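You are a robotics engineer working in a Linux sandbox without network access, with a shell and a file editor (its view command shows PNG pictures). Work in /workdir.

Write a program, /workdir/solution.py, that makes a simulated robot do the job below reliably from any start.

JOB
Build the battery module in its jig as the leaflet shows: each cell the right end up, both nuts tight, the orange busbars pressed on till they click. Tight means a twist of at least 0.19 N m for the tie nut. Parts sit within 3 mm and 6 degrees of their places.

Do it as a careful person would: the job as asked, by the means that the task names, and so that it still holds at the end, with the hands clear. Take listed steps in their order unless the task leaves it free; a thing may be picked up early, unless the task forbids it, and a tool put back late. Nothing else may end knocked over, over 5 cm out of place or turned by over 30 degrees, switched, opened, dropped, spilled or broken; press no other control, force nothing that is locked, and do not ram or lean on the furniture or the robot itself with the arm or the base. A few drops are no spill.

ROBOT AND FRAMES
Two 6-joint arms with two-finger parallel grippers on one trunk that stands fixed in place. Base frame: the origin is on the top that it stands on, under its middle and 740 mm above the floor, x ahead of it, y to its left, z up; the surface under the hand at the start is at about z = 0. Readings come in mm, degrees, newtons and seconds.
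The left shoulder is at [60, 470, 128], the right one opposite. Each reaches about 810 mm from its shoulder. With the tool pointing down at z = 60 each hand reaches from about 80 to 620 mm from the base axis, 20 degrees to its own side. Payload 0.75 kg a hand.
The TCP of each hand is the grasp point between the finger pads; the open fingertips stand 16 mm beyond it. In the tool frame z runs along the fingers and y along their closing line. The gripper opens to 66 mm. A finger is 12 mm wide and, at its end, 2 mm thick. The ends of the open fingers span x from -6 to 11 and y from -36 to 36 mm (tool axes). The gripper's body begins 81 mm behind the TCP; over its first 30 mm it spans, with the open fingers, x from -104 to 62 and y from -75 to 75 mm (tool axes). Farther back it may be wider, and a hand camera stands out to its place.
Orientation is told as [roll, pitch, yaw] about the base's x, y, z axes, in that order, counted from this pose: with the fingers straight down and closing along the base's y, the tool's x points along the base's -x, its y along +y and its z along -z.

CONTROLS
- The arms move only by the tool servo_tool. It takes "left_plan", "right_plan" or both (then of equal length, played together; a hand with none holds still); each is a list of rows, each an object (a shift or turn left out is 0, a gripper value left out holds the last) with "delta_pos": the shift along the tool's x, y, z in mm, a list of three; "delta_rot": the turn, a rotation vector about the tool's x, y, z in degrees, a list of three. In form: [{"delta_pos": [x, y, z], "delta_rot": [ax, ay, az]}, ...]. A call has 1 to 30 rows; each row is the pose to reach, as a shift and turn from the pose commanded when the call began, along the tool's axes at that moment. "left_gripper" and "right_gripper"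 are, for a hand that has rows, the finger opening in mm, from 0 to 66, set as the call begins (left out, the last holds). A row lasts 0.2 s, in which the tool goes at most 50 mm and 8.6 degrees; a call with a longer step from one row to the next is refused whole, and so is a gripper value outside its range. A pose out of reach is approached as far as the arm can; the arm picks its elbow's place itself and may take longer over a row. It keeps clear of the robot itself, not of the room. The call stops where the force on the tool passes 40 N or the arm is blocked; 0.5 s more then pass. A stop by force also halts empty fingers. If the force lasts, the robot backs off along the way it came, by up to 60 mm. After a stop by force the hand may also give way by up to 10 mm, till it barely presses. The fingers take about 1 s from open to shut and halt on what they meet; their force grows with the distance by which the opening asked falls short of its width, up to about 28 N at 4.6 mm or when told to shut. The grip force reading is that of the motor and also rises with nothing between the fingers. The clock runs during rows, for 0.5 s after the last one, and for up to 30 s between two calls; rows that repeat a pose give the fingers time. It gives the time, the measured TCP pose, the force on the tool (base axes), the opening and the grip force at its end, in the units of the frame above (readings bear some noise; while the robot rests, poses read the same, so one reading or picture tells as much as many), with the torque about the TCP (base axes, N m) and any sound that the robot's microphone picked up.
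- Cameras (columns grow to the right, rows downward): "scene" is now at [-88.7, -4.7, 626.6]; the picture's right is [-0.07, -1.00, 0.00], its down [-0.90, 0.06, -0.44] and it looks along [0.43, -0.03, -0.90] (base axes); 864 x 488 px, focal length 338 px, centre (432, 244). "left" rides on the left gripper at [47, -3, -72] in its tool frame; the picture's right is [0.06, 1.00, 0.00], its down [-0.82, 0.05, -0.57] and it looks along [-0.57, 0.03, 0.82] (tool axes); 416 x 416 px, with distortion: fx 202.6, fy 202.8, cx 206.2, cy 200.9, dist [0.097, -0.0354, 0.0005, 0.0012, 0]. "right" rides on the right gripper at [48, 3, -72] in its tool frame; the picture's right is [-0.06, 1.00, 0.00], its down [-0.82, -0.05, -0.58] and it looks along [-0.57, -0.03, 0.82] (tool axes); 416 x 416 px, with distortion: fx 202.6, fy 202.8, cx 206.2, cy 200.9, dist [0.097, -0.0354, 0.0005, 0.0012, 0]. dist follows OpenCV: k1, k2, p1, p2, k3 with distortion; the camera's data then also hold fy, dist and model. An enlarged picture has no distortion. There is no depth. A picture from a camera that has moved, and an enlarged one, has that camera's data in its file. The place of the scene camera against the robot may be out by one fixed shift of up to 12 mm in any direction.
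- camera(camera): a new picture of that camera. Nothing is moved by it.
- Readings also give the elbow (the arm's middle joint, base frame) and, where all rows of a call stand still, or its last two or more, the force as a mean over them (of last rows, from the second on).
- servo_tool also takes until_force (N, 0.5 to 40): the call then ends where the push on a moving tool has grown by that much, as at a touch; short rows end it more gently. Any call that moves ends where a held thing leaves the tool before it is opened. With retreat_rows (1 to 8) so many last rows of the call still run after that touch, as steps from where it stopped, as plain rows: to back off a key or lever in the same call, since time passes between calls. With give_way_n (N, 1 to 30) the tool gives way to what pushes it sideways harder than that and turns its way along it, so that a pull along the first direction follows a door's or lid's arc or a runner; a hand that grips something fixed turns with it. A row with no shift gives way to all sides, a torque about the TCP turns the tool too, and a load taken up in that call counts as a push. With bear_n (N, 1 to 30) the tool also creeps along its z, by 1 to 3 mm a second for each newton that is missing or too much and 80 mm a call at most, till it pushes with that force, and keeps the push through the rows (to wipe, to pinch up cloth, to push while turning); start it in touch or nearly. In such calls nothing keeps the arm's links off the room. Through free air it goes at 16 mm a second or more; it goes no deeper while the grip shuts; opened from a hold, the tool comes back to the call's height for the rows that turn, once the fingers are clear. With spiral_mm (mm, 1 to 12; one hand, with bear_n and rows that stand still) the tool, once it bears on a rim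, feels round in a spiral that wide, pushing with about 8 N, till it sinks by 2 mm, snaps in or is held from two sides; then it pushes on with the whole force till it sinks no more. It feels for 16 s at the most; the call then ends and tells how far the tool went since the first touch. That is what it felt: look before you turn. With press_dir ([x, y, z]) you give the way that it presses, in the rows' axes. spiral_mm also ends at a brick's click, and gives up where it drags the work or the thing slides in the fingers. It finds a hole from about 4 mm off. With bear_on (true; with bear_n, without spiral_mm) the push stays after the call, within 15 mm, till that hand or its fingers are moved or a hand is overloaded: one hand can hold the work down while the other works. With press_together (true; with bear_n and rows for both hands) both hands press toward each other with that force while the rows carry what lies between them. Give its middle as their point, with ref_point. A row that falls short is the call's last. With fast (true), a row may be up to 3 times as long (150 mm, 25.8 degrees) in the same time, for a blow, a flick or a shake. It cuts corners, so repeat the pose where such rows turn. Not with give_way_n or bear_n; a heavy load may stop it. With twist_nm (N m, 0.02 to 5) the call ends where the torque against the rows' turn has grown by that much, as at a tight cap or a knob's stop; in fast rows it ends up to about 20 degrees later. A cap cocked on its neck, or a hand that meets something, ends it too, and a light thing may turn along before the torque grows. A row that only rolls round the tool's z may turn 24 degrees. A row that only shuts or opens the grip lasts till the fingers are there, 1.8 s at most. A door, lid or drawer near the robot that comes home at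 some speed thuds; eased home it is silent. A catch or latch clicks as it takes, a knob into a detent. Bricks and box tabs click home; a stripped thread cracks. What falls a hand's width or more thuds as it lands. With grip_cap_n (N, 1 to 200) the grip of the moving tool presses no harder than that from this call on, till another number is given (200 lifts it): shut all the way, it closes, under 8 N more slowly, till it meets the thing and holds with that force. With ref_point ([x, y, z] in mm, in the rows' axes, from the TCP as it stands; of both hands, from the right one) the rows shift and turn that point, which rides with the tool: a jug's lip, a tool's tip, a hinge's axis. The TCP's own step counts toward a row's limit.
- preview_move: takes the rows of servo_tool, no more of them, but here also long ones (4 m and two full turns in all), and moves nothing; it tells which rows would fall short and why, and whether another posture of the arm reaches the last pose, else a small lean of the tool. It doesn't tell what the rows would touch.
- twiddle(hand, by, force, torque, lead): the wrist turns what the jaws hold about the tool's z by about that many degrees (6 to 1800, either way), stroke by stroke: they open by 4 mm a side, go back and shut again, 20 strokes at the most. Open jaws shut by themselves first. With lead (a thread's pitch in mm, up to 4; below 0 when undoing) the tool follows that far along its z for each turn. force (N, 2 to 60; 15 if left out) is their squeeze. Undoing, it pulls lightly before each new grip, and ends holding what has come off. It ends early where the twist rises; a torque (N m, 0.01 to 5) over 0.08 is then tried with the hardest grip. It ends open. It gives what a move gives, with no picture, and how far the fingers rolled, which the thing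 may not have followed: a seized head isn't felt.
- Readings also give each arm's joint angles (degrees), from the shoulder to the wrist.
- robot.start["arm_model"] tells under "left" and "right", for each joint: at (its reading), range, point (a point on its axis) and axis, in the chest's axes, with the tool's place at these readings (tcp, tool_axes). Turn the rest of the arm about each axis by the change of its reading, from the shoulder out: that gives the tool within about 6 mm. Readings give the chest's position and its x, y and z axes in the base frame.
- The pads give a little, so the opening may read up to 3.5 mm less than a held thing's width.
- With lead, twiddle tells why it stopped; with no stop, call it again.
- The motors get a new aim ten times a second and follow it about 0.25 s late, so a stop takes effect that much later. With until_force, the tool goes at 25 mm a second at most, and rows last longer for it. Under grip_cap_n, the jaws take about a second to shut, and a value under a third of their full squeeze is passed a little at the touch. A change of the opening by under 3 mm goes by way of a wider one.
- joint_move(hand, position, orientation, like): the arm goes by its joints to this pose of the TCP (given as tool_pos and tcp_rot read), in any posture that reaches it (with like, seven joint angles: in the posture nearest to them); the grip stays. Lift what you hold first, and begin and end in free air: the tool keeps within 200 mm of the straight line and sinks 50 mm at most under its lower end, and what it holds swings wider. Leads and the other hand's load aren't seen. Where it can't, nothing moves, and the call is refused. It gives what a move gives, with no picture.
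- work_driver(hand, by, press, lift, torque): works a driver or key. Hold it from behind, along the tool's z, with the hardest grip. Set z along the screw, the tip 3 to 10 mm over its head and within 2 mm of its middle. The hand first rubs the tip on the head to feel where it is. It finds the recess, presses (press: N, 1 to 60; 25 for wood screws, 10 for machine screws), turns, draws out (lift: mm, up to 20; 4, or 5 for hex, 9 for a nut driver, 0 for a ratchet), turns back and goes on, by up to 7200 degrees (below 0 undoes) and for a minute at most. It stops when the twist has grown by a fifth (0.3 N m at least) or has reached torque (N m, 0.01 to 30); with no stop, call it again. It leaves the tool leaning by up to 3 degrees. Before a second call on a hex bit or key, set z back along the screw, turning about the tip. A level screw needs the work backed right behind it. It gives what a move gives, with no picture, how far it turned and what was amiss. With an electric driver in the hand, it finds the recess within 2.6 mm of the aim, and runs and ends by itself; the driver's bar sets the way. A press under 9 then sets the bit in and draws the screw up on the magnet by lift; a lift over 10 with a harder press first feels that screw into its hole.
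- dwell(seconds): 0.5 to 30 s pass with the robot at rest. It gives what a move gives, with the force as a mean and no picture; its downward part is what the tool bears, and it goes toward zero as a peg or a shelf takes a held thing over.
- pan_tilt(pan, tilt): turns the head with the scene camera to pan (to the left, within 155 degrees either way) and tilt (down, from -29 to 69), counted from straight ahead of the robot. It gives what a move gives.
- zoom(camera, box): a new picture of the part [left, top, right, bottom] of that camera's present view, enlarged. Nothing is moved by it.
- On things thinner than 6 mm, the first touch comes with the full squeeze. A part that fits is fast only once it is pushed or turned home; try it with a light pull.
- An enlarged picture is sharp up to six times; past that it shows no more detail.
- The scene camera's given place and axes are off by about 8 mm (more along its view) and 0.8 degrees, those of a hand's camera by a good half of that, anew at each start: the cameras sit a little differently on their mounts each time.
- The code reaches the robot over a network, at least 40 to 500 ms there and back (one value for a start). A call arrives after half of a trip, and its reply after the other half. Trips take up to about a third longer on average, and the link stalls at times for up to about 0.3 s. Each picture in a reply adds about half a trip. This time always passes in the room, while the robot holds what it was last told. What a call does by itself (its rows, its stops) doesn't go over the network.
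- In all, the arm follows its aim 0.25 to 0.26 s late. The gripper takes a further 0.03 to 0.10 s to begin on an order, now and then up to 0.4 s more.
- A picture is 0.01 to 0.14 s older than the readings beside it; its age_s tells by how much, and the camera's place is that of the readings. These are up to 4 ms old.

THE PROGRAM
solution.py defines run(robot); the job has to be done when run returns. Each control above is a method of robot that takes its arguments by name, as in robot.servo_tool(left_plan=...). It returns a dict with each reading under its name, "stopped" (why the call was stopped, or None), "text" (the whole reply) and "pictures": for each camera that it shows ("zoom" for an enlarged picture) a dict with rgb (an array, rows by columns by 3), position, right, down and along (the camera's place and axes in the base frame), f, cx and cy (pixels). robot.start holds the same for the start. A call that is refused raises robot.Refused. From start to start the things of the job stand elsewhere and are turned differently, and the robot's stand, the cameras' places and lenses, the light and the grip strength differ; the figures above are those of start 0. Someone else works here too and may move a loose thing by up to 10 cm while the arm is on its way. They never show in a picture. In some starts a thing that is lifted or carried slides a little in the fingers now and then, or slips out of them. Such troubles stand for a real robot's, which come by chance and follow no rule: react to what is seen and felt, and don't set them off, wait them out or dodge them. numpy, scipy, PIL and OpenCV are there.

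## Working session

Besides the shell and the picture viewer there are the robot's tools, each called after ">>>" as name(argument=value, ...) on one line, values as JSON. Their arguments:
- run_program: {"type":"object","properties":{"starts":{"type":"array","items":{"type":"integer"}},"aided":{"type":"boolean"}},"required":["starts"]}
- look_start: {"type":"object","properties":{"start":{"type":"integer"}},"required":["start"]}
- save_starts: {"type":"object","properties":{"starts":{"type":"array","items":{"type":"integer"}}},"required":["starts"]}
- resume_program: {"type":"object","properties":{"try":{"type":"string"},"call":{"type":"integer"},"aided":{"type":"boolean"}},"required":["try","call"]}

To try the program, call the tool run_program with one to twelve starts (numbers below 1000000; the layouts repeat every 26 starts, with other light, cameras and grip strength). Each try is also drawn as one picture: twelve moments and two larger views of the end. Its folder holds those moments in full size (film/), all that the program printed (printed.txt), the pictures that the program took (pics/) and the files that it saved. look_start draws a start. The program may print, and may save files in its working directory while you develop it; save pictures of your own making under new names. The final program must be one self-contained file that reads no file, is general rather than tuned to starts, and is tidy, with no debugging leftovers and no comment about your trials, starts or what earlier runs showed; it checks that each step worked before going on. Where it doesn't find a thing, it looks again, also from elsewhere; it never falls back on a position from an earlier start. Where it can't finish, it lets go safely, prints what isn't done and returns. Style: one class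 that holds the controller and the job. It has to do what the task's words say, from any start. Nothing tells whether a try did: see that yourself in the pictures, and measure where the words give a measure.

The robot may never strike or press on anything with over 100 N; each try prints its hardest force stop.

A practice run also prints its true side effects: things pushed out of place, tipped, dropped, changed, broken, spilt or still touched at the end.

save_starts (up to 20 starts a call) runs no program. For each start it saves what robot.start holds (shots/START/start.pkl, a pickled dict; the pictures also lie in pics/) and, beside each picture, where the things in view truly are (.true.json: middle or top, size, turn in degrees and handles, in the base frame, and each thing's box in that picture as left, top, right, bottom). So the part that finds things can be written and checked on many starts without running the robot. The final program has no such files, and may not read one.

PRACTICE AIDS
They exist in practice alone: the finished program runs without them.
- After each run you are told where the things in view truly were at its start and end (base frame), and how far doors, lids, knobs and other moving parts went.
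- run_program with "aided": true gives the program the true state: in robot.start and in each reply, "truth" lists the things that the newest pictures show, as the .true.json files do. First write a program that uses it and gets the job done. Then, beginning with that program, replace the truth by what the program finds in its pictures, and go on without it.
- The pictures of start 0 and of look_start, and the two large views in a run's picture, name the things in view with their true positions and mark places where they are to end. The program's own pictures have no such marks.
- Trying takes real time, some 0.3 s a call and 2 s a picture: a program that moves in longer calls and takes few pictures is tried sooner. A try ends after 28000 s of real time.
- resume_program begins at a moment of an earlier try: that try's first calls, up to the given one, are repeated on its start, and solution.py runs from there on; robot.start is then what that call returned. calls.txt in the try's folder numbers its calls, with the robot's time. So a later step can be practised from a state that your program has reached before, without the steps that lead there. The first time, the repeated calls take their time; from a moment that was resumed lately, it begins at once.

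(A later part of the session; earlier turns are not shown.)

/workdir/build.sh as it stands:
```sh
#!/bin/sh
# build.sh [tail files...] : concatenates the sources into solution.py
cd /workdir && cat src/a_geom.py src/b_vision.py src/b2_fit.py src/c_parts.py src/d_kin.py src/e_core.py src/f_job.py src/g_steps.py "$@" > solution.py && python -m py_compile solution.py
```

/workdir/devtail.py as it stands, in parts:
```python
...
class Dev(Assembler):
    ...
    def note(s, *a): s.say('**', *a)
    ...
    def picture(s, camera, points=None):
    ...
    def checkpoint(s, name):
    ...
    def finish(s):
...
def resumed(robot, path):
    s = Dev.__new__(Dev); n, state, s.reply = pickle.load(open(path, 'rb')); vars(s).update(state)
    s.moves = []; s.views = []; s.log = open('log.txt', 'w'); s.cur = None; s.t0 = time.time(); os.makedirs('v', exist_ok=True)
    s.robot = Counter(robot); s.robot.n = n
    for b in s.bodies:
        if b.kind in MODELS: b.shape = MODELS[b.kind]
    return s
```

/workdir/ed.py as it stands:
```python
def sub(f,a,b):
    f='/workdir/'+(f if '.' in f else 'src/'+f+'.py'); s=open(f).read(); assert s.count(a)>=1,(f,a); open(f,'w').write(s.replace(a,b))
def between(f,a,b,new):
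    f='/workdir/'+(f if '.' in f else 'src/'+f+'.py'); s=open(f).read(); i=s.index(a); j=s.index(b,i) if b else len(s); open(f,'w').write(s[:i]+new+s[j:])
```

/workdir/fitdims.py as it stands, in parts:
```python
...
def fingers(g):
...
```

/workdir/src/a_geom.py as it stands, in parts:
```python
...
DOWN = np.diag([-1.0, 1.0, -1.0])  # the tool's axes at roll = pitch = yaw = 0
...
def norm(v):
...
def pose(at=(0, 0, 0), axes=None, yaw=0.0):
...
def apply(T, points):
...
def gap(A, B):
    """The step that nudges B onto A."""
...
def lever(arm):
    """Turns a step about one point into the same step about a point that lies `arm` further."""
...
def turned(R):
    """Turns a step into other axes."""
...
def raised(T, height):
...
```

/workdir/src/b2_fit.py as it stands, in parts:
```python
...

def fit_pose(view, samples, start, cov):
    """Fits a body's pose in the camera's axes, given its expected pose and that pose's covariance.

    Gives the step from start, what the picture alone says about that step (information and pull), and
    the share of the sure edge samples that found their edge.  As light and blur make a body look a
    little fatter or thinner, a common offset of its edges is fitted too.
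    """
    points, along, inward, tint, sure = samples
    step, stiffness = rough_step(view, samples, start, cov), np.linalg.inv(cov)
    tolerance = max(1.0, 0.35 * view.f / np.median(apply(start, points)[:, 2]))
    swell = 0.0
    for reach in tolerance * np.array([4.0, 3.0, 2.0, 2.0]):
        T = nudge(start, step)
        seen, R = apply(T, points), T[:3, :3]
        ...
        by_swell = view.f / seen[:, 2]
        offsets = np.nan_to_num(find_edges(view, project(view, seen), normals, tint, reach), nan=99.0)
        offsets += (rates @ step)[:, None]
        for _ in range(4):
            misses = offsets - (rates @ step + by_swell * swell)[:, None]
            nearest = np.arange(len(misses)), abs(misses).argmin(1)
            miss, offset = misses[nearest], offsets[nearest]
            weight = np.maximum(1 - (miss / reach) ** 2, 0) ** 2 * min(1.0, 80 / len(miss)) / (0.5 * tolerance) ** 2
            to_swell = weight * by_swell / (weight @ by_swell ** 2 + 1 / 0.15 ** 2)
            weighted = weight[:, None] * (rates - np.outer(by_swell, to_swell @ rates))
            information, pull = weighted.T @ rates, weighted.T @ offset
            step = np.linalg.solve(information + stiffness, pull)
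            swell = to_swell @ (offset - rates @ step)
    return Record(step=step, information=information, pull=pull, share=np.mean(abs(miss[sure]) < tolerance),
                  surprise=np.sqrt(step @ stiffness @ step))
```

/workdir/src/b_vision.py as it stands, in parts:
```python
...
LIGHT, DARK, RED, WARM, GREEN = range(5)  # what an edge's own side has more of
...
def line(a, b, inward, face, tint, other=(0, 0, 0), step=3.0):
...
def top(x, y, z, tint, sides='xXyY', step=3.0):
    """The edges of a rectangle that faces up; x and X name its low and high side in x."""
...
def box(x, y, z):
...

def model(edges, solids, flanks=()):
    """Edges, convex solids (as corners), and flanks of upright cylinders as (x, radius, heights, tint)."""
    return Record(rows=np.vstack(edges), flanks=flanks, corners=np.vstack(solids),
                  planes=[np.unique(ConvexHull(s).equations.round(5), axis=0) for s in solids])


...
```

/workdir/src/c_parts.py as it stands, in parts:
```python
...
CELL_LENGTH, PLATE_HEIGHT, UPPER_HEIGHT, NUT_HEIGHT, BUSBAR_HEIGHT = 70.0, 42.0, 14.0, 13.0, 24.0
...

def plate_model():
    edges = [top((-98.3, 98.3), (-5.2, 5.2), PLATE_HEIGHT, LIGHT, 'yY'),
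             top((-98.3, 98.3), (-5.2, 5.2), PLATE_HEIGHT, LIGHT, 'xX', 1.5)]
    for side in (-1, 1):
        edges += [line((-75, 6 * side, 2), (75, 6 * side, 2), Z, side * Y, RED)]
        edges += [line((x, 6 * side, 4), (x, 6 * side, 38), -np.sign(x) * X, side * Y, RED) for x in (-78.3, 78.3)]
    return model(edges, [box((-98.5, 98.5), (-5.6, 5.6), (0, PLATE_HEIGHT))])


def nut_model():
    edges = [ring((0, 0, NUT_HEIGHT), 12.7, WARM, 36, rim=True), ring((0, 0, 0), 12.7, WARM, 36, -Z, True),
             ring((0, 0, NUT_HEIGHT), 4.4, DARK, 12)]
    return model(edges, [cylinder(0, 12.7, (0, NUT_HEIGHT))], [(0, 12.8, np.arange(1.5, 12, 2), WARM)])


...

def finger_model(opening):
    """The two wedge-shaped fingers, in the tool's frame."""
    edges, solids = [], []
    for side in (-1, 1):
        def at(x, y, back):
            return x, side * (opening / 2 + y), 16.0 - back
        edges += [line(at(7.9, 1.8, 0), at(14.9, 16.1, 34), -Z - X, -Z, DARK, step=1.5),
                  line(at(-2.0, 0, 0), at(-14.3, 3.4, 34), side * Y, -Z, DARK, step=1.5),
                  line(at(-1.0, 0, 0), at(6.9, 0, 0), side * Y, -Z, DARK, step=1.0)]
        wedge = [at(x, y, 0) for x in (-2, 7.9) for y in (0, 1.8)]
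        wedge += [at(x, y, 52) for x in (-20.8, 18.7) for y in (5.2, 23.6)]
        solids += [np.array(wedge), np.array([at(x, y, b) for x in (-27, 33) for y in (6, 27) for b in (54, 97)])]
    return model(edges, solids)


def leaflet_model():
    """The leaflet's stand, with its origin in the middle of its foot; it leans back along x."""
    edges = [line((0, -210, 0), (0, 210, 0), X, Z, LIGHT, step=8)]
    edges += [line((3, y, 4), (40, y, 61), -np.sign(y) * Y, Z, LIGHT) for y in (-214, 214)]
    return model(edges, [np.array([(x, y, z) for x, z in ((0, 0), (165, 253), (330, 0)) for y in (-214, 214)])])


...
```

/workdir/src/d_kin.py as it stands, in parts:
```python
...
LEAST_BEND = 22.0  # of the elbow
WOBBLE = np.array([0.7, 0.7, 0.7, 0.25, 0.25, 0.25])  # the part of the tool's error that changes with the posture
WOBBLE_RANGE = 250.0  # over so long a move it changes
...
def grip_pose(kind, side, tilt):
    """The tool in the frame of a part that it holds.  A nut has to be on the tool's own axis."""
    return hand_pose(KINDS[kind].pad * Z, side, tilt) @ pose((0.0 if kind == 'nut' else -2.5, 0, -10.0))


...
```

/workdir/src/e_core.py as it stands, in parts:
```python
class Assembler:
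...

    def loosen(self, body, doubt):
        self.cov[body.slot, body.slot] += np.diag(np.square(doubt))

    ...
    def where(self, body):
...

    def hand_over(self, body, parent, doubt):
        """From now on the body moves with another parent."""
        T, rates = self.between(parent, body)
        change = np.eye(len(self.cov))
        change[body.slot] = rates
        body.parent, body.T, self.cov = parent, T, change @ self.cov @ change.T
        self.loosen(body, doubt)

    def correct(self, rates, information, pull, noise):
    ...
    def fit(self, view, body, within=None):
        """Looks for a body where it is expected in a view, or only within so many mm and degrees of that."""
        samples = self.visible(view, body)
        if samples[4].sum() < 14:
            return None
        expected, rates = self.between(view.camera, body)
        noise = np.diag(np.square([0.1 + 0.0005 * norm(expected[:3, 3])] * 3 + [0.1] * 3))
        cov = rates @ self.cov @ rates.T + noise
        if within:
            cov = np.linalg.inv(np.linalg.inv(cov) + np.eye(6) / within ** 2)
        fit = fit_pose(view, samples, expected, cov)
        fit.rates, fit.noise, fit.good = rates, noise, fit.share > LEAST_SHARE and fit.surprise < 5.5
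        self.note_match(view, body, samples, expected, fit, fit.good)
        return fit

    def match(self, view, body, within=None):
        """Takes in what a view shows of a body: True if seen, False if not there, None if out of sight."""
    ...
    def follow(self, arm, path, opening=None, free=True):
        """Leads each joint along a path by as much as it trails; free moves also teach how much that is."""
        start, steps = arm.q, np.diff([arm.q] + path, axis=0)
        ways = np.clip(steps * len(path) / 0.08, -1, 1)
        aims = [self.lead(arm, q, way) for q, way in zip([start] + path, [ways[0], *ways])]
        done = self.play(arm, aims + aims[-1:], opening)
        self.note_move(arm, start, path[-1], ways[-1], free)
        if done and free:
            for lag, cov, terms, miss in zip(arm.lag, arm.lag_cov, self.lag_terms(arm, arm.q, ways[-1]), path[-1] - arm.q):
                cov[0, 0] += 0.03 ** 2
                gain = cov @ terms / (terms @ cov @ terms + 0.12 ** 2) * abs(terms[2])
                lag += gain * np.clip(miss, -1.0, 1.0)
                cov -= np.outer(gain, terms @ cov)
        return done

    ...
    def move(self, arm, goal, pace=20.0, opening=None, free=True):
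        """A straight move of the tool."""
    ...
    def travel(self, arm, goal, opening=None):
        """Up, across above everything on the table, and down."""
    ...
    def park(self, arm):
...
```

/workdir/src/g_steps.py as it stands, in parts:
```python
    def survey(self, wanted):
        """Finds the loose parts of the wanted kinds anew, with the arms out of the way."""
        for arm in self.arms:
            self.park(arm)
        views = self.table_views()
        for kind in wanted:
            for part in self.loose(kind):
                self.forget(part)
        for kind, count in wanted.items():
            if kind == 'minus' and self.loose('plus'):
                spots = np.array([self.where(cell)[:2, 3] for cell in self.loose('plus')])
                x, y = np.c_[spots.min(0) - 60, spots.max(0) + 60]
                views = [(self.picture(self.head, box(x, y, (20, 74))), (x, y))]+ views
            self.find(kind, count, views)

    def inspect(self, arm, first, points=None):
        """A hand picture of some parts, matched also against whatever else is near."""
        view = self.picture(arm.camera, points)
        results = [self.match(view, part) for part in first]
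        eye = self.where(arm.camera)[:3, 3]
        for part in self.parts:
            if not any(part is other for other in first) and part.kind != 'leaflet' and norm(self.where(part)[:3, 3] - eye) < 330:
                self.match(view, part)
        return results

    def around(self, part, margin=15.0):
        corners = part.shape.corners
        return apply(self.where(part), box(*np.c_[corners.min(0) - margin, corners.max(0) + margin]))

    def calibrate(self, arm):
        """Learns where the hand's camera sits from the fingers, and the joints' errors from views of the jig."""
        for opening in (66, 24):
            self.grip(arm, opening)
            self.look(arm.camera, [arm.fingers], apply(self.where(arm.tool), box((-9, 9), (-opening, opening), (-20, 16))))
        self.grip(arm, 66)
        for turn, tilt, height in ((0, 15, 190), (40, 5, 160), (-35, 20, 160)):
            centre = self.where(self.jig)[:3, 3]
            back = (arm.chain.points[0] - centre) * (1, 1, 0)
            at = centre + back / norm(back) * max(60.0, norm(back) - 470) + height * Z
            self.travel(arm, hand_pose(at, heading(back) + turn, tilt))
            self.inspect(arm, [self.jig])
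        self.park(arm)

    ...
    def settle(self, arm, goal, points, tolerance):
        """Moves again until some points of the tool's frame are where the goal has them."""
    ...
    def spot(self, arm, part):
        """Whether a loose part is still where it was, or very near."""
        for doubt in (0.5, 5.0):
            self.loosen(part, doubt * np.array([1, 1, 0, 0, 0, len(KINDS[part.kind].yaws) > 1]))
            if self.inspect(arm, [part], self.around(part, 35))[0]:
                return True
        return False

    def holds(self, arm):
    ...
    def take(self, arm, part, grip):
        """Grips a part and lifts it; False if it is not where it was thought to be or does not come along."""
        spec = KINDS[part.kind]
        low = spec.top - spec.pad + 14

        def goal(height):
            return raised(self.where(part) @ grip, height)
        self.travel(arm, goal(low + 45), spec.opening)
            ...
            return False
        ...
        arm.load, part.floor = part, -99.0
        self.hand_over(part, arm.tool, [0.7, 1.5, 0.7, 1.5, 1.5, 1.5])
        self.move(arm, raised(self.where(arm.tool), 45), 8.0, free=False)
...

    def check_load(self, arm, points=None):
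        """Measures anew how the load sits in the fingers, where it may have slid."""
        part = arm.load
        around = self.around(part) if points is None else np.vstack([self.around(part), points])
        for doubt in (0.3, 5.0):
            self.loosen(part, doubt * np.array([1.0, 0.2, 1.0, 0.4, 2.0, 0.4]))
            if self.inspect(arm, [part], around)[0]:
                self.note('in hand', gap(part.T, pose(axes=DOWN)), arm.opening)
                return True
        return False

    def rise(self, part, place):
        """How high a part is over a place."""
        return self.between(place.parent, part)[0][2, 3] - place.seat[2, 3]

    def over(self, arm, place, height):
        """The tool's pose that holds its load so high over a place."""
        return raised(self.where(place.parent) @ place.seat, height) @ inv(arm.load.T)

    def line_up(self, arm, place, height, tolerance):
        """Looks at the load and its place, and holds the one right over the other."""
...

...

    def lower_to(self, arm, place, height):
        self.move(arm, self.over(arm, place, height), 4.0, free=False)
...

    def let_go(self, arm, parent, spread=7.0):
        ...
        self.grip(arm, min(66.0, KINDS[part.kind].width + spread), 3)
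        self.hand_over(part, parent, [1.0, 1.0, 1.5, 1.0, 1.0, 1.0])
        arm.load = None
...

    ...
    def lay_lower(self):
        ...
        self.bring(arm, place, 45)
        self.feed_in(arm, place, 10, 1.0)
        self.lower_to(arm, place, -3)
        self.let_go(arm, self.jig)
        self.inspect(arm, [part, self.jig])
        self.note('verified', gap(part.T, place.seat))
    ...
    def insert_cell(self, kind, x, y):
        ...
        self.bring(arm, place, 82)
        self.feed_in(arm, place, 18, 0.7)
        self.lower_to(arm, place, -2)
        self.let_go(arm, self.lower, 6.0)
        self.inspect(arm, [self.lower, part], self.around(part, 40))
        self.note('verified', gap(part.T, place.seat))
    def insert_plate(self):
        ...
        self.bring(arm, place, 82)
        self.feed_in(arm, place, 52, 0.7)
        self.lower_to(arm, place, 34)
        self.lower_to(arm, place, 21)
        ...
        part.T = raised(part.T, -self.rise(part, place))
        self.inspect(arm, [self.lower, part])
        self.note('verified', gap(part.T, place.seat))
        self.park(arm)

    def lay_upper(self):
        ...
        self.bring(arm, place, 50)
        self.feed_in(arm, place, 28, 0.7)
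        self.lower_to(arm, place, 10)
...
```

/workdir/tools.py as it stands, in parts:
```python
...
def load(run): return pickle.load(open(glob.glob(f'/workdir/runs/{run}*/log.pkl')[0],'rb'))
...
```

View /workdir/pics/m.png

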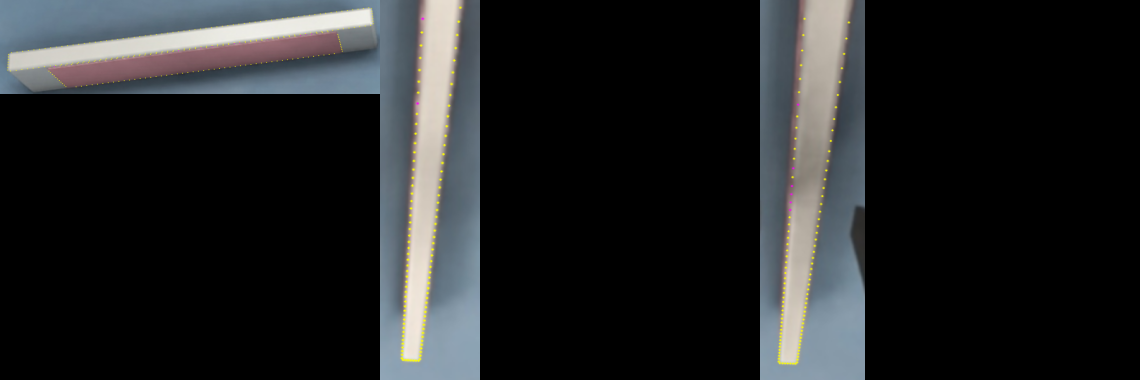

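```bash
cd /workdir && python - <<'E'
from ed import *
sub('b2_fit',"def fit_pose(view, samples, start, cov):","def fit_pose(view, samples, start, cov, bevel):")
sub('b2_fit',"1 / 0.15 ** 2","1 / bevel ** 2")
sub('b2_fit',"As light and blur make a body look a\n    little fatter or thinner, a common offset of its edges is fitted too.","As the light on its bevels makes a body look\n    a little fatter or thinner, a common offset of its edges is fitted too.")
sub('b_vision',"def model(edges, solids, flanks=()):","def model(edges, solids, flanks=(), bevel=0.15):")
sub('b_vision',"flanks=flanks, corners","flanks=flanks, bevel=bevel, corners")
sub('e_core',"fit_pose(view, samples, expected, cov)","fit_pose(view, samples, expected, cov, body.shape.bevel)")
between('c_parts',"def plate_model","def nut_model",'''def plate_model():
    """The plate has a pink pad on each side."""
    face = (-98.4, 98.4), (-5.5, 5.5), PLATE_HEIGHT - 0.2, LIGHT
    edges = [top(*face, 'yY'), top(*face, 'xX', 1.5)]
    for side in (-1, 1):
        edges += [line((-75, 6 * side, 1.8), (75, 6 * side, 1.8), Z, side * Y, RED)]
        edges += [line((x, 6 * side, 4), (x, 6 * side, 38), -np.sign(x) * X, side * Y, RED, step=2) for x in (-78.3, 78.3)]
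    return model(edges, [box((-98.5, 98.5), (-5.6, 5.6), (0, PLATE_HEIGHT))], bevel=1.0)


''')
between('c_parts',"def finger_model","def leaflet_model",'''def finger_model(opening):
    """The two wedge-shaped fingers and the hand behind them, in the tool's frame."""
    edges = []
    solids = [box((-30, 33), (-75, 75), (-111, -81)), box((-35, 35), (-40, 40), (-230, -111)),
              box((-104, -35), (-28, 28), (-165, -85))]
    for side in (-1, 1):
        def at(x, y, back):
            return x, side * (opening / 2 + y), 16.0 - back
        edges += [line(at(7.9, 1.8, 0), at(14.9, 16.1, 34), -Z - X, -Z, DARK, step=1.5),
                  line(at(-2.0, 0, 0), at(-14.3, 3.4, 34), side * Y, -Z, DARK, step=1.5),
                  line(at(-1.0, 0, 0), at(6.9, 0, 0), side * Y, -Z, DARK, step=1.0)]
        wedge = [at(x, y, 0) for x in (-2, 7.9) for y in (0, 1.8)]
        wedge += [at(x, y, 52) for x in (-20.8, 18.7) for y in (5.2, 23.6)]
        solids += [np.array(wedge), np.array([at(x, y, b) for x in (-27, 33) for y in (6, 27) for b in (54, 97)])]
    return model(edges, solids)


''')
sub('e_core',"cov[0, 0] += 0.03 ** 2","cov[0, 0] += 0.05 ** 2")
sub('e_core',"terms @ cov @ terms + 0.12 ** 2","terms @ cov @ terms + 0.18 ** 2")
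between('g_steps',"    def inspect(","    def around(",'''    def inspect(self, camera, first, points):
        """A picture of some parts, matched also against whatever else is near."""
        if camera is self.head:
            self.loosen(camera, [1.5, 1.5, 1.5, 0.1, 0.1, 0.1])
        view = self.picture(camera, points)
        middle = points.mean(0)
        others = [part for part in self.parts if not any(part is other for other in first) and part.kind != 'leaflet'
                  and norm(self.where(part)[:3, 3] - middle) < 170]
        early = [part for part in others if part.kind in ('jig', 'lower') and camera is self.head]
        results = {id(part): self.match(view, part) for part in early + first + [p for p in others if not any(p is e for e in early)]}
        return [results[id(part)] for part in first]

''')
sub('g_steps',"self.inspect(arm, [self.jig])","self.inspect(arm.camera, [self.jig], self.around(self.jig, 150))")
sub('g_steps',"self.inspect(arm, [part], self.around(part, 35))","self.inspect(arm.camera, [part], self.around(part, 35))")
between('g_steps',"    def check_load(","    def over(",'''    def check_load(self, arm, points=None):
        """Measures anew how the load sits in the fingers, where it may have slid."""
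        part = arm.load
        around = self.around(part) if points is None else np.vstack([self.around(part), points])
        for doubt in (0.3, 5.0):
            self.loosen(part, doubt * np.array([1.0, 0.2, 1.0, 0.4, 2.0, 0.4]))
            seen = self.inspect(arm.camera, [part], around)[0]
            if part.kind == 'plate' and points is not None:  # the hand's camera sees it edge-on
                seen = self.inspect(self.head, [part], np.vstack([around, self.around(self.jig)]))[0]
            if seen:
                self.note('in hand', gap(part.T, pose(axes=DOWN)), arm.opening)
                return True
        return False

    def rise(self, part, place):
        """How high the key points of a part are over their places, at the most."""
        return (apply(self.between(place.parent, part)[0], place.keys) - apply(place.seat, place.keys))[:, 2].max()

''')
between('g_steps',"    def line_up(","    def lower_to(",'''    def sight(self, arm, place):
        """Looks at the load and its place."""
        target = apply(self.where(place.parent) @ place.seat, box((-40, 40), (-40, 40), (20,)))
        if not (self.holds(arm) and self.check_load(arm, target)):
            raise RuntimeError('lost')

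    def line_up(self, arm, place, height, tolerance):
        self.sight(arm, place)
        self.settle(arm, self.over(arm, place, height), apply(arm.load.T, place.keys), tolerance)

    def bring(self, arm, place, height):
        self.travel(arm, self.over(arm, place, height))
        self.line_up(arm, place, height, 2.5)

    def feed_in(self, arm, place, mouth, depth, tolerance):
        """Lowers the load past a height at which it may catch; where it does, lifts it and aims anew."""
        for _ in range(6):
            self.move(arm, self.over(arm, place, mouth + 4), 12.0)
            self.line_up(arm, place, mouth + 4, tolerance)
            self.move(arm, self.over(arm, place, mouth - depth), 4.0, free=False)
            if len(place.keys) > 1:  # a long part that catches at one end just turns in the fingers
                self.sight(arm, place)
            self.note('entered', mouth, gap(self.between(place.parent, arm.load)[0], place.seat))
            if self.rise(arm.load, place) < mouth - depth + 4:
                return
            self.move(arm, raised(self.where(arm.tool), depth + 4), 6.0, free=False)
        raise RuntimeError('caught')

''')
sub('g_steps',"self.feed_in(arm, place, 10, 1.0)","self.feed_in(arm, place, 10, 8, 1.0)")
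sub('g_steps',"self.feed_in(arm, place, 18, 0.7)","self.feed_in(arm, place, 18, 7, 0.7)")
sub('g_steps',"self.feed_in(arm, place, 52, 0.7)\n        self.lower_to(arm, place, 34)","self.feed_in(arm, place, 52, 15, 0.7)")
sub('g_steps',"self.feed_in(arm, place, 28, 0.7)","self.feed_in(arm, place, 28, 8, 0.7)")
sub('g_steps',"self.inspect(arm, [part, self.jig])","self.inspect(arm.camera, [part, self.jig], self.around(part, 40))")
sub('g_steps',"self.inspect(arm, [self.lower, part], self.around(part, 40))","self.inspect(arm.camera, [self.lower, part], self.around(part, 40))")
sub('g_steps',"""        self.inspect(arm, [self.lower, part])
        self.note('verified', gap(part.T, place.seat))
        self.park(arm)""","""        self.park(arm)
        self.inspect(self.head, [part], self.around(self.jig, 40))
        self.note('verified', gap(part.T, place.seat))""")
sub('g_steps',"""        self.inspect(arm, [self.lower, part])
        self.note('verified', gap(part.T, place.seat))
        self.upper = part
        self.park(arm)""","""        self.inspect(arm.camera, [part], self.around(part))
        self.park(arm)
        self.inspect(self.head, [part], self.around(self.jig, 40))
        self.note('verified', gap(part.T, place.seat))
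        self.upper = part""")
sub('devtail.py',"    for b in s.bodies:\n","    for a in s.arms: a.fingers.shape = finger_model(a.opening)\n    for b in s.bodies:\n")
E
cat > x3.py <<'E'
def run(robot):
    s = resumed(robot, '/workdir/runs/012_start1/cp_plus.pkl')
    try:
        s.insert_plate(); s.checkpoint('plate')
        s.lay_upper(); s.checkpoint('upper')
    finally:
        s.finish()
E
./build.sh devtail.py x3.py
```

```text
(no output)
```

>>> resume_program(try="012_start1", call=338)

```text
start 1: the program crashed; ended at 548 s after 14 calls; force stops 0; side effects: bm cooler is still touched; picture: runs/017_start1/film.png
truly, at the start (base frame, mm): lower cell holder middle [86.0, -235.0, 47.0], turned -106.0 degrees; cooling plate middle [115.0, 138.0, 21.0], turned -82.0 degrees; upper cell holder middle [308.0, -268.0, 7.0], turned 109.0 degrees; module cell middle [397.0, 362.0, 39.0], turned -77.0 degrees; module cell middle [342.0, 395.0, 39.0], turned -30.0 degrees; module cell middle [362.0, 309.0, 39.0], turned 17.0 degrees; module cell middle [431.0, 415.0, 39.0], turned 64.0 degrees; module cell middle [461.0, 287.0, 39.0], turned 111.0 degrees; module cell middle [371.0, 266.0, 39.0], turned 158.0 degrees; module cell middle [416.0, 276.0, 39.0], turned -155.0 degrees; module cell middle [352.0, 352.0, 39.0], turned -108.0 degrees; module cell middle [406.0, 319.0, 39.0], turned -61.0 degrees; module cell middle [441.0, 372.0, 39.0], turned -14.0 degrees; module cell middle [387.0, 405.0, 39.0], turned 33.0 degrees; module cell middle [451.0, 329.0, 39.0], turned 80.0 degrees; insulated busbar middle [408.0, 143.0, 17.0], turned -91.0 degrees
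truly, at the end (base frame, mm): lower cell holder middle [272.0, 60.0, 57.0], turned -90.0 degrees; cooling plate middle [271.0, 62.0, 136.0], turned -90.0 degrees; upper cell holder middle [308.0, -268.0, 7.0], turned 109.0 degrees; module cell middle [290.0, 73.0, 49.0], turned -133.0 degrees; module cell middle [254.0, 125.0, 49.0], turned -2.0 degrees; module cell middle [291.0, -4.0, 49.0], turned -55.0 degrees; module cell middle [290.0, 99.0, 49.0], turned -24.0 degrees; module cell middle [255.0, 73.0, 49.0], turned 42.0 degrees; module cell middle [255.0, 21.0, 49.0], turned 110.0 degrees; module cell middle [255.0, -5.0, 49.0], turned 135.0 degrees; module cell middle [254.0, 47.0, 49.0], turned -178.0 degrees; module cell middle [291.0, 21.0, 49.0], turned -126.0 degrees; module cell middle [290.0, 125.0, 49.0], turned -81.0 degrees; module cell middle [254.0, 99.0, 49.0], turned -35.0 degrees; module cell middle [290.0, 47.0, 49.0], turned 11.0 degrees; insulated busbar middle [408.0, 143.0, 17.0], turned -91.0 degrees
calls 352 t=546.5 real=13 cpu=2
Traceback (most recent call last):
  File "solution.py", line 1252, in run
    s.insert_plate(); s.checkpoint('plate')
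    ~~~~~~~~~~~~~~^^
  File "solution.py", line 1160, in insert_plate
    self.bring(arm, place, 82)
    ~~~~~~~~~~^^^^^^^^^^^^^^^^
  File "solution.py", line 1088, in bring
    self.line_up(arm, place, height, 2.5)
    ~~~~~~~~~~~~^^^^^^^^^^^^^^^^^^^^^^^^^
  File "solution.py", line 1083, in line_up
    self.sight(arm, place)
    ~~~~~~~~~~^^^^^^^^^^^^
  File "solution.py", line 1080, in sight
    raise RuntimeError('lost')
RuntimeError: lost
```

```bash
cd /workdir && grep -vE 'sees (busbar|plus|minus|nut)' runs/017_start1/log.txt | cut -c1-130 | head -110
```

```text
[338] ** choice plate left 0.7 180 [ 1.08 -0.   47.25 -0.   -8.   -0.  ]
[339] l move to [115.9 135.8 111. ] err=[ 1.66 -0.81  0.29 -0.17  0.11 -0.14] F=[0.7, -0.9, 4.2] g=30.3 
[340]    l sees plate28 ok n=108 share=1.00 surp=1.6 step=[ 1.06 -0.6   0.57  0.04 -0.04 -0.05]
[341] l move to [115.1 136.1  66.9] err=[ 0.67  0.18  0.88 -0.2  -0.16  0.15] F=[0.3, 0.3, 2.6] g=30.3 
[342]    l sees plate28 ok n=109 share=0.96 surp=1.6 step=[ 0.16 -0.66  0.67  0.1   0.01 -0.24]
[343] l move to [115.  136.1  66.2] err=[ 0.62  0.62  0.22 -0.04 -0.15  0.07] F=[-1.3, 6.3, -0.4] g=30.3 
[344] l move (contact) to [113.7 135.2  46.9] err=[-0.69 -0.25 -0.16 -0.17  0.19 -0.02] F=[0.8, -1.2, 3.7] g=30.3 
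[345] ** gripped 11.2 25.9 [-0.73  0.02 -1.38  0.01  0.2  -0.02]
[346] l move (contact) to [114.3 136.7  89.9] err=[ 0.61  1.23 -0.83  0.32 -0.16  0.37] F=[0.5, -0.1, -7.1] g=11.2 
[347]    l sees plate28 ok n=101 share=0.80 surp=1.2 step=[-0.57 -0.11 -0.04  1.85 -0.13  0.31]
[347] ** in hand [ 7.29  0.31 45.33 -0.61  9.77 -0.29] 11.2
[348] l move to [272.2  60.4 161.1] err=[-1.64 -0.11  0.88  0.03  0.03 -0.09] F=[0.7, -0.7, 2.3] g=11.2 
[349]    l sees plate28 ok n=109 share=0.69 surp=1.2 step=[-0.08 -0.01 -0.06  0.73  0.08 -0.1 ]
[349]    l sees jig12 ok n=53 share=1.00 surp=0.5 step=[-0.13 -0.29  0.   -0.13  0.02  0.03]
[350]    s sees jig12 ok n=221 share=0.93 surp=2.7 step=[-2.3  -0.75  2.51  0.17  0.2  -0.02]
[350]    s sees lower14 ok n=131 share=0.68 surp=1.2 step=[ 0.07 -0.22 -0.22  0.13 -0.01  0.06]
[350]    s sees plate28 NO n=161 share=0.84 surp=5.6 step=[ 1.38 -0.58 -0.56 -2.32 -1.52  0.34]
[351]    l sees plate28 ok n=109 share=0.71 surp=0.3 step=[ 0.04  0.04 -0.88  2.05  0.15  0.09]
[351]    l sees jig12 ok n=53 share=1.00 surp=0.6 step=[ 0.07 -0.05  0.15 -0.07 -0.02  0.01]
[352]    s sees jig12 ok n=224 share=0.93 surp=0.7 step=[ 0.86  0.25  0.27 -0.03  0.02 -0.03]
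[352]    s sees lower14 ok n=134 share=0.70 surp=0.9 step=[ 0.19  0.1  -0.29 -0.02 -0.06  0.08]
[352]    s sees plate28 NO n=161 share=0.26 surp=3.0 step=[-2.01  1.69 -4.3  -1.25  2.53  0.15]
```

```bash
cd /workdir && python - <<'E'
from ed import *
sub('b2_fit',"""    return Record(step=step, information=information, pull=pull, share=np.mean(abs(miss[sure]) < tolerance),
                  surprise=np.sqrt(step @ stiffness @ step))""","""    hit, lengthwise = abs(miss) < tolerance, abs(along[:, 0]) > 0.7
    shares = [hit[group].mean() + 0.2 for group in (sure & lengthwise, sure & ~lengthwise) if group.sum() > 5]
    return Record(step=step, information=information, pull=pull, share=min([hit[sure].mean()] + shares),
                  surprise=np.sqrt(step @ stiffness @ step))""")
sub('e_core',"""    def loosen(self, body, doubt):
        self.cov[body.slot, body.slot] += np.diag(np.square(doubt))""","""    def loosen(self, body, doubt, pivot=None):
        \"\"\"The body may have moved by so much, turning about a point of its parent's frame or about its origin.\"\"\"
        rates = np.eye(6) if pivot is None else lever(body.T[:3, 3] - pivot)
        self.cov[body.slot, body.slot] += rates @ np.diag(np.square(doubt)) @ rates.T""")
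sub('e_core',"def hand_over(self, body, parent, doubt):","def hand_over(self, body, parent):")
sub('e_core',"change @ self.cov @ change.T\n        self.loosen(body, doubt)\n","change @ self.cov @ change.T\n")
sub('e_core',"        cov = rates @ self.cov @ rates.T + noise\n","""        if body.kind == 'plate' and body.parent and body.parent is view.camera.parent:  # seen edge-on
            noise += turned(expected[:3, :3]) @ np.diag([16.0, 0, 16, 0, 16, 0]) @ turned(expected[:3, :3]).T
        cov = rates @ self.cov @ rates.T + noise
""")
sub('g_steps',"self.hand_over(part, arm.tool, [0.7, 1.5, 0.7, 1.5, 1.5, 1.5])","self.hand_over(part, arm.tool)\n        self.loosen(part, [0.7, 1.2, 0.7, 1.5, 1.5, 1.5], PAD)")
sub('g_steps',"self.hand_over(part, parent, [1.0, 1.0, 1.5, 1.0, 1.0, 1.0])","self.hand_over(part, parent)\n        self.loosen(part, [1.0, 1.0, 1.5, 1.0, 1.0, 1.0])")
sub('g_steps',"""        for doubt in (0.3, 5.0):
            self.loosen(part, doubt * np.array([1.0, 0.2, 1.0, 0.4, 2.0, 0.4]))""","""        for doubt in ([0.3, 0.1, 0.3, 0.15, 0.7, 0.15], [4.0, 0.3, 4.0, 0.7, 8.0, 0.7]):
            self.loosen(part, doubt, PAD)""")
sub('d_kin',"pose((0.0 if kind == 'nut' else -2.5, 0, -10.0))","pose(-PAD * (kind != 'nut', 1, 1))")
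sub('d_kin',"WOBBLE = ","PAD = np.array([2.5, 0.0, 10.0])  # where the fingers hold, in the tool's frame\nWOBBLE = ")
E
./build.sh devtail.py x3.py
```

```text
(no output)
```

>>> resume_program(try="012_start1", call=338)

```text
start 1: the program ran to its end; ended at 614 s after 61 calls; force stops 0; side effects: none; picture: runs/018_start1/film.png
truly, at the start (base frame, mm): lower cell holder middle [86.0, -235.0, 47.0], turned -106.0 degrees; cooling plate middle [115.0, 138.0, 21.0], turned -82.0 degrees; upper cell holder middle [308.0, -268.0, 7.0], turned 109.0 degrees; module cell middle [397.0, 362.0, 39.0], turned -77.0 degrees; module cell middle [342.0, 395.0, 39.0], turned -30.0 degrees; module cell middle [362.0, 309.0, 39.0], turned 17.0 degrees; module cell middle [431.0, 415.0, 39.0], turned 64.0 degrees; module cell middle [461.0, 287.0, 39.0], turned 111.0 degrees; module cell middle [371.0, 266.0, 39.0], turned 158.0 degrees; module cell middle [416.0, 276.0, 39.0], turned -155.0 degrees; module cell middle [352.0, 352.0, 39.0], turned -108.0 degrees; module cell middle [406.0, 319.0, 39.0], turned -61.0 degrees; module cell middle [441.0, 372.0, 39.0], turned -14.0 degrees; module cell middle [387.0, 405.0, 39.0], turned 33.0 degrees; module cell middle [451.0, 329.0, 39.0], turned 80.0 degrees; insulated busbar middle [408.0, 143.0, 17.0], turned -91.0 degrees
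truly, at the end (base frame, mm): lower cell holder middle [272.0, 60.0, 57.0], turned -90.0 degrees; cooling plate middle [273.0, 61.0, 53.0], turned -90.0 degrees; upper cell holder middle [272.0, 60.0, 82.0], turned 90.0 degrees; module cell middle [290.0, 73.0, 49.0], turned -133.0 degrees; module cell middle [254.0, 125.0, 49.0], turned -2.0 degrees; module cell middle [291.0, -4.0, 49.0], turned -55.0 degrees; module cell middle [290.0, 99.0, 49.0], turned -24.0 degrees; module cell middle [254.0, 73.0, 49.0], turned 40.0 degrees; module cell middle [255.0, 21.0, 49.0], turned 110.0 degrees; module cell middle [255.0, -5.0, 49.0], turned 135.0 degrees; module cell middle [254.0, 47.0, 49.0], turned -178.0 degrees; module cell middle [291.0, 21.0, 49.0], turned -126.0 degrees; module cell middle [290.0, 125.0, 49.0], turned -81.0 degrees; module cell middle [254.0, 99.0, 49.0], turned -35.0 degrees; module cell middle [290.0, 47.0, 49.0], turned 11.0 degrees; insulated busbar middle [408.0, 143.0, 17.0], turned -91.0 degrees
calls 399 t=613.8 real=65 cpu=4
```

```bash
cd /workdir && grep -vE 'sees (busbar|plus|minus|nut|jig|lower)' runs/018_start1/log.txt | cut -c1-130 | head -110
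```

```text
[338] ** choice plate left 0.7 180 [ 1.08 -0.   47.25 -0.   -8.   -0.  ]
[339] l move to [116.  135.8 110.4] err=[ 1.76 -0.71 -0.31 -0.18  0.21 -0.06] F=[0.7, 0.3, 3.2] g=30.3 
[340]    l sees plate28 ok n=108 share=0.98 surp=1.5 step=[ 1.05 -0.58  0.56  0.04 -0.05 -0.07]
[341] l move to [115.1 136.3  67.5] err=[ 0.68  0.36  1.49 -0.2  -0.16  0.17] F=[0.8, -0.7, 3.7] g=30.3 
[342]    l sees plate28 ok n=109 share=0.95 surp=1.7 step=[ 0.14 -0.71  0.7   0.09  0.02 -0.23]
[343] l move to [114.8 136.3  66.7] err=[ 0.45  0.84  0.7  -0.03 -0.15 -0.02] F=[-1.3, 6.3, -0.4] g=30.3 
[344] l move to [115.  134.5  65.8] err=[ 0.65 -0.96 -0.19  0.07 -0.14 -0.02] F=[-0.5, 6.6, -0.4] g=30.3 
[345] l move to [114.4 134.9  66.8] err=[ 0.06 -0.57  0.82 -0.15  0.04  0.05] F=[1.2, -7.9, -1.8] g=30.3 
[346] l move (contact) to [114.1 135.4  48.1] err=[-0.26 -0.04  1.04 -0.16  0.09  0.1 ] F=[0.1, -1.4, 3.8] g=30.3 
[347] ** gripped 11.6 26.1 [-0.32  0.04  0.4  -0.06  0.1   0.1 ]
[348] l move (contact) to [114.2 135.8  92. ] err=[ 0.11  0.33 -0.43  0.11 -0.08  0.46] F=[0.5, -0.8, -5.6] g=11.6 
[349]    l sees plate28 NO n=105 share=0.20 surp=0.7 step=[-0.34  0.18 -1.06  2.3   0.29  0.4 ]
[350]    l sees plate28 ok n=105 share=0.84 surp=1.1 step=[ 0.01 -3.14  3.06  1.95 -0.22  0.4 ]
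[350] ** in hand [ 6.07 -0.04 45.68 -0.61  8.68 -0.26] 11.6
[351] l move to [273.2  60.  159.3] err=[-1.01 -0.99 -1.03 -0.13  0.22 -0.37] F=[1.4, -2.1, 1.9] g=11.6 
[352]    l sees plate28 NO n=105 share=0.20 surp=3.3 step=[ 0.97  0.69 -3.34  3.79 -1.71  0.58]
[353]    s sees plate28 ok n=168 share=0.88 surp=1.7 step=[ 1.61  0.54 -1.64 -0.49 -1.81  0.2 ]
[353] ** in hand [ 7.62  1.55 46.47 -2.49  7.92 -0.12] 11.6
[354] l move to [273.9  59.3 134.7] err=[ 0.    0.01 -0.28 -0.09  0.04  0.11] F=[-0.4, 0.6, 0.8] g=11.6 
[355]    l sees plate28 NO n=107 share=0.20 surp=1.6 step=[ 0.12 -0.    0.7   4.95  0.09 -0.22]
[356]    s sees plate28 ok n=171 share=0.87 surp=5.0 step=[ 1.83  0.17 -3.31 -0.13 -0.65 -0.11]
[356] ** in hand [ 7.97  2.49 48.3  -3.02  7.73  0.06] 11.6
[357] l move to [273.   58.9 136.2] err=[-0.57 -0.06 -0.71 -0.02  0.05  0.29] F=[-4.9, 9.2, -3.9] g=11.6 
[358] l move to [273.3  58.7 137.1] err=[-0.27 -0.25  0.18 -0.02  0.05 -0.21] F=[-2.0, 1.1, -2.9] g=11.6 
[359] l move (contact) to [274.1  58.6 117.6] err=[ 0.6  -0.41 -0.22  0.09  0.13 -0.15] F=[1.5, -2.5, 2.8] g=11.6 
[360]    l sees plate28 NO n=103 share=0.20 surp=1.1 step=[-0.04  0.16 -0.7   4.41  0.01 -0.08]
[361]    s sees plate28 ok n=129 share=0.84 surp=3.7 step=[-0.75  0.19 -0.38  0.23  0.87  0.18]
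[361] ** in hand [ 8.17  2.28 48.52 -2.41  7.89 -0.07] 11.6
[361] ** entered 52 [-1.71  0.19 36.41 -0.76  0.33 -0.06]
[362] l move (contact) to [273.6  59.7 100.3] err=[ 0.46  0.75 -1.68  0.18  0.08  0.16] F=[1.1, -1.7, 2.0] g=11.6 
[362] ** lowered 21 [-0.86  0.36 19.25 -0.07  0.17  0.17]
[364] l move (contact) to [273.2  60.6 144.4] err=[-0.26  0.7  -0.71  0.08  0.03 -0.06] F=[-0.1, -0.4, -5.4] g=16.5 
[365] l move to [332.2 438.3 228.5] err=[ 1.48 -1.65 -0.83  0.09  0.05 -0.47] F=[4.3, -1.9, 0.7] g=16.5 
[366]    s sees plate28 ok n=122 share=0.78 surp=1.3 step=[ 1.18  0.49 -0.72 -0.06 -0.6   0.07]
[366] ** verified [-1.81  1.42 -0.71  0.44  0.09  0.16]
[366] CHECKPOINT plate t=566.9 real=29
[366] ** choice upper right 5.4 180 [ -0.01   0.    19.31  21.94  -0.   178.66]
[368] r move to [ 308.1 -270.8   83.1] err=[-0.82 -1.06 -0.29  0.14 -0.15 -0.09] F=[0.1, -0.1, 4.7] g=66.1 
[369]    r sees upper15 ok n=265 share=0.98 surp=1.4 step=[-0.34  1.64  0.3  -0.04  0.04 -0.07]
[370] r move to [ 308.4 -267.5   39.7] err=[-0.59  1.19  1.25  0.   -0.06  0.05] F=[1.5, 0.4, 3.6] g=66.1 
[371]    r sees upper15 ok n=267 share=1.00 surp=0.4 step=[-0.04  0.29  0.    0.    0.01  0.02]
[372] r move to [ 309.1 -269.3   38.4] err=[ 0.12 -0.69 -0.03 -0.13 -0.02  0.25] F=[-0.2, 0.1, 3.0] g=66.1 
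[373] r move (contact) to [ 309.4 -268.2   19.3] err=[ 0.46  0.35 -0.11 -0.01 -0.08  0.14] F=[1.2, 0.2, 3.5] g=66.1 
[374] ** gripped 61.1 26.2 [ 0.26  0.4  -0.4  -0.05  0.02  0.16]
[375] r move (contact) to [ 309.6 -268.3   62.2] err=[ 0.44 -0.15 -1.83 -0.17 -0.07 -0.13] F=[0.3, -0.8, -7.6] g=61.1 
[376]    r sees upper15 ok n=266 share=0.82 surp=0.5 step=[ 0.42 -0.08 -0.18  0.07  0.05 -0.05]
[376] ** in hand [   5.09   -0.     18.4   -21.71    0.05 -178.47] 61.1
[377] r move to [272.7  59.9 152.9] err=[-0.97 -1.57  8.89  0.82 -0.43  0.14] F=[0.1, 1.7, -2.6] g=61.1 
[378]    r sees upper15 ok n=271 share=0.79 surp=0.3 step=[ 0.   -0.13  0.   -0.08  0.    0.02]
[378] ** in hand [   5.19   -0.01   18.37  -21.83    0.04 -178.47] 61.1
[379] r move to [273.7  62.1 146.4] err=[ 0.09  0.95  2.45  0.42 -0.25 -0.01] F=[-2.2, -6.2, 0.4] g=61.1 
[380] r move to [273.2  61.2 124.4] err=[-0.33 -0.01 -1.55 -0.1   0.02 -0.22] F=[1.7, 2.6, 2.3] g=61.1 
[381]    r sees upper15 ok n=271 share=0.81 surp=0.1 step=[-0.02  0.01 -0.01 -0.01  0.01 -0.  ]
[381] ** in hand [   5.19    0.     18.38  -21.84    0.03 -178.47] 61.1
[382] r move to [272.6  60.  125.4] err=[-1.04 -1.2  -0.46 -0.41  0.21  0.22] F=[0.9, 1.8, -4.6] g=61.1 
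[383] r move to [273.7  61.5 129. ] err=[ 0.06  0.3   3.04  0.1   0.03 -0.13] F=[-4.2, -7.5, -4.5] g=61.1 
[384] r move to [274.1  61.9 127.1] err=[ 0.56  0.7   1.14  0.22 -0.35  0.28] F=[2.6, 5.9, 1.8] g=61.1 
[385] r move to [273.5  60.2 124.3] err=[-0.04 -1.   -1.66 -0.3   0.02 -0.13] F=[1.6, 4.6, 1.7] g=61.1 
[386] r move to [273.5  60.4 124.9] err=[-0.04 -0.8  -1.05 -0.2   0.02 -0.13] F=[-2.0, -5.4, -3.9] g=61.1 
[387] r move to [274.2  63.6 131. ] err=[ 0.56  2.41  5.05  0.61 -0.24 -0.1 ] F=[-5.4, -12.0, -4.1] g=61.1 
[388] r move to [273.9  61.4 123.9] err=[ 0.36  0.21 -2.05  0.11 -0.16 -0.17] F=[5.0, 11.2, 2.2] g=61.1 
[389] r move to [273.4  61.8 124.3] err=[-0.14  0.61 -1.65  0.2  -0.06  0.15] F=[-6.0, -11.5, -3.7] g=61.1 
[390] r move (contact) to [273.5  60.9 111.6] err=[-0.05 -0.23 -2.35 -0.21  0.12  0.  ] F=[1.6, 2.7, 3.2] g=61.1 
[391]    r sees upper15 ok n=272 share=0.86 surp=0.3 step=[-0.02 -0.02  0.    0.18  0.01  0.01]
[391] ** in hand [   5.21    0.02   18.38  -21.61   -0.01 -178.52] 61.1
[391] ** entered 28 [ 0.4  -0.4  18.21 -0.35 -0.38  0.07]
[392] r move (contact) to [273.2  61.2 105.6] err=[-0.34 -0.09  1.7  -0.19 -0.11  0.15] F=[6.0, 12.9, 1.2] g=61.1 
[392] ** lowered 10 [ 0.16 -0.31 11.7   0.11 -0.18  0.15]
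[393] r move (contact) to [273.3  61.2  94.4] err=[-0.25 -0.01  3.5   0.11  0.19  0.13] F=[2.3, 4.3, 15.3] g=61.1 
[393] ** lowered -3 [-0.04 -0.29  0.49 -0.18  0.12  0.12]
[395] r move (contact) to [273.6  62.  140.7] err=[ 0.27  0.73  1.4  -0.09 -0.1   0.05] F=[-0.8, -1.5, -5.4] g=65.7 
[396]    r sees upper15 ok n=252 share=0.96 surp=1.2 step=[-0.15 -1.37  0.4  -0.34 -0.19 -0.08]
[398] r move to [ 332.  -439.1  229.5] err=[ 2.06  1.13 -0.08 -0.08  0.57 -0.19] F=[2.2, 0.1, 0.9] g=65.7 
[399]    s sees upper15 ok n=349 share=0.96 surp=1.6 step=[ 0.19  1.07 -0.15 -0.06  0.26 -0.07]
[399] ** verified [ 0.51 -0.33  1.13 -0.29 -0.23 -0.07]
[399] CHECKPOINT upper t=613.8 real=65
```

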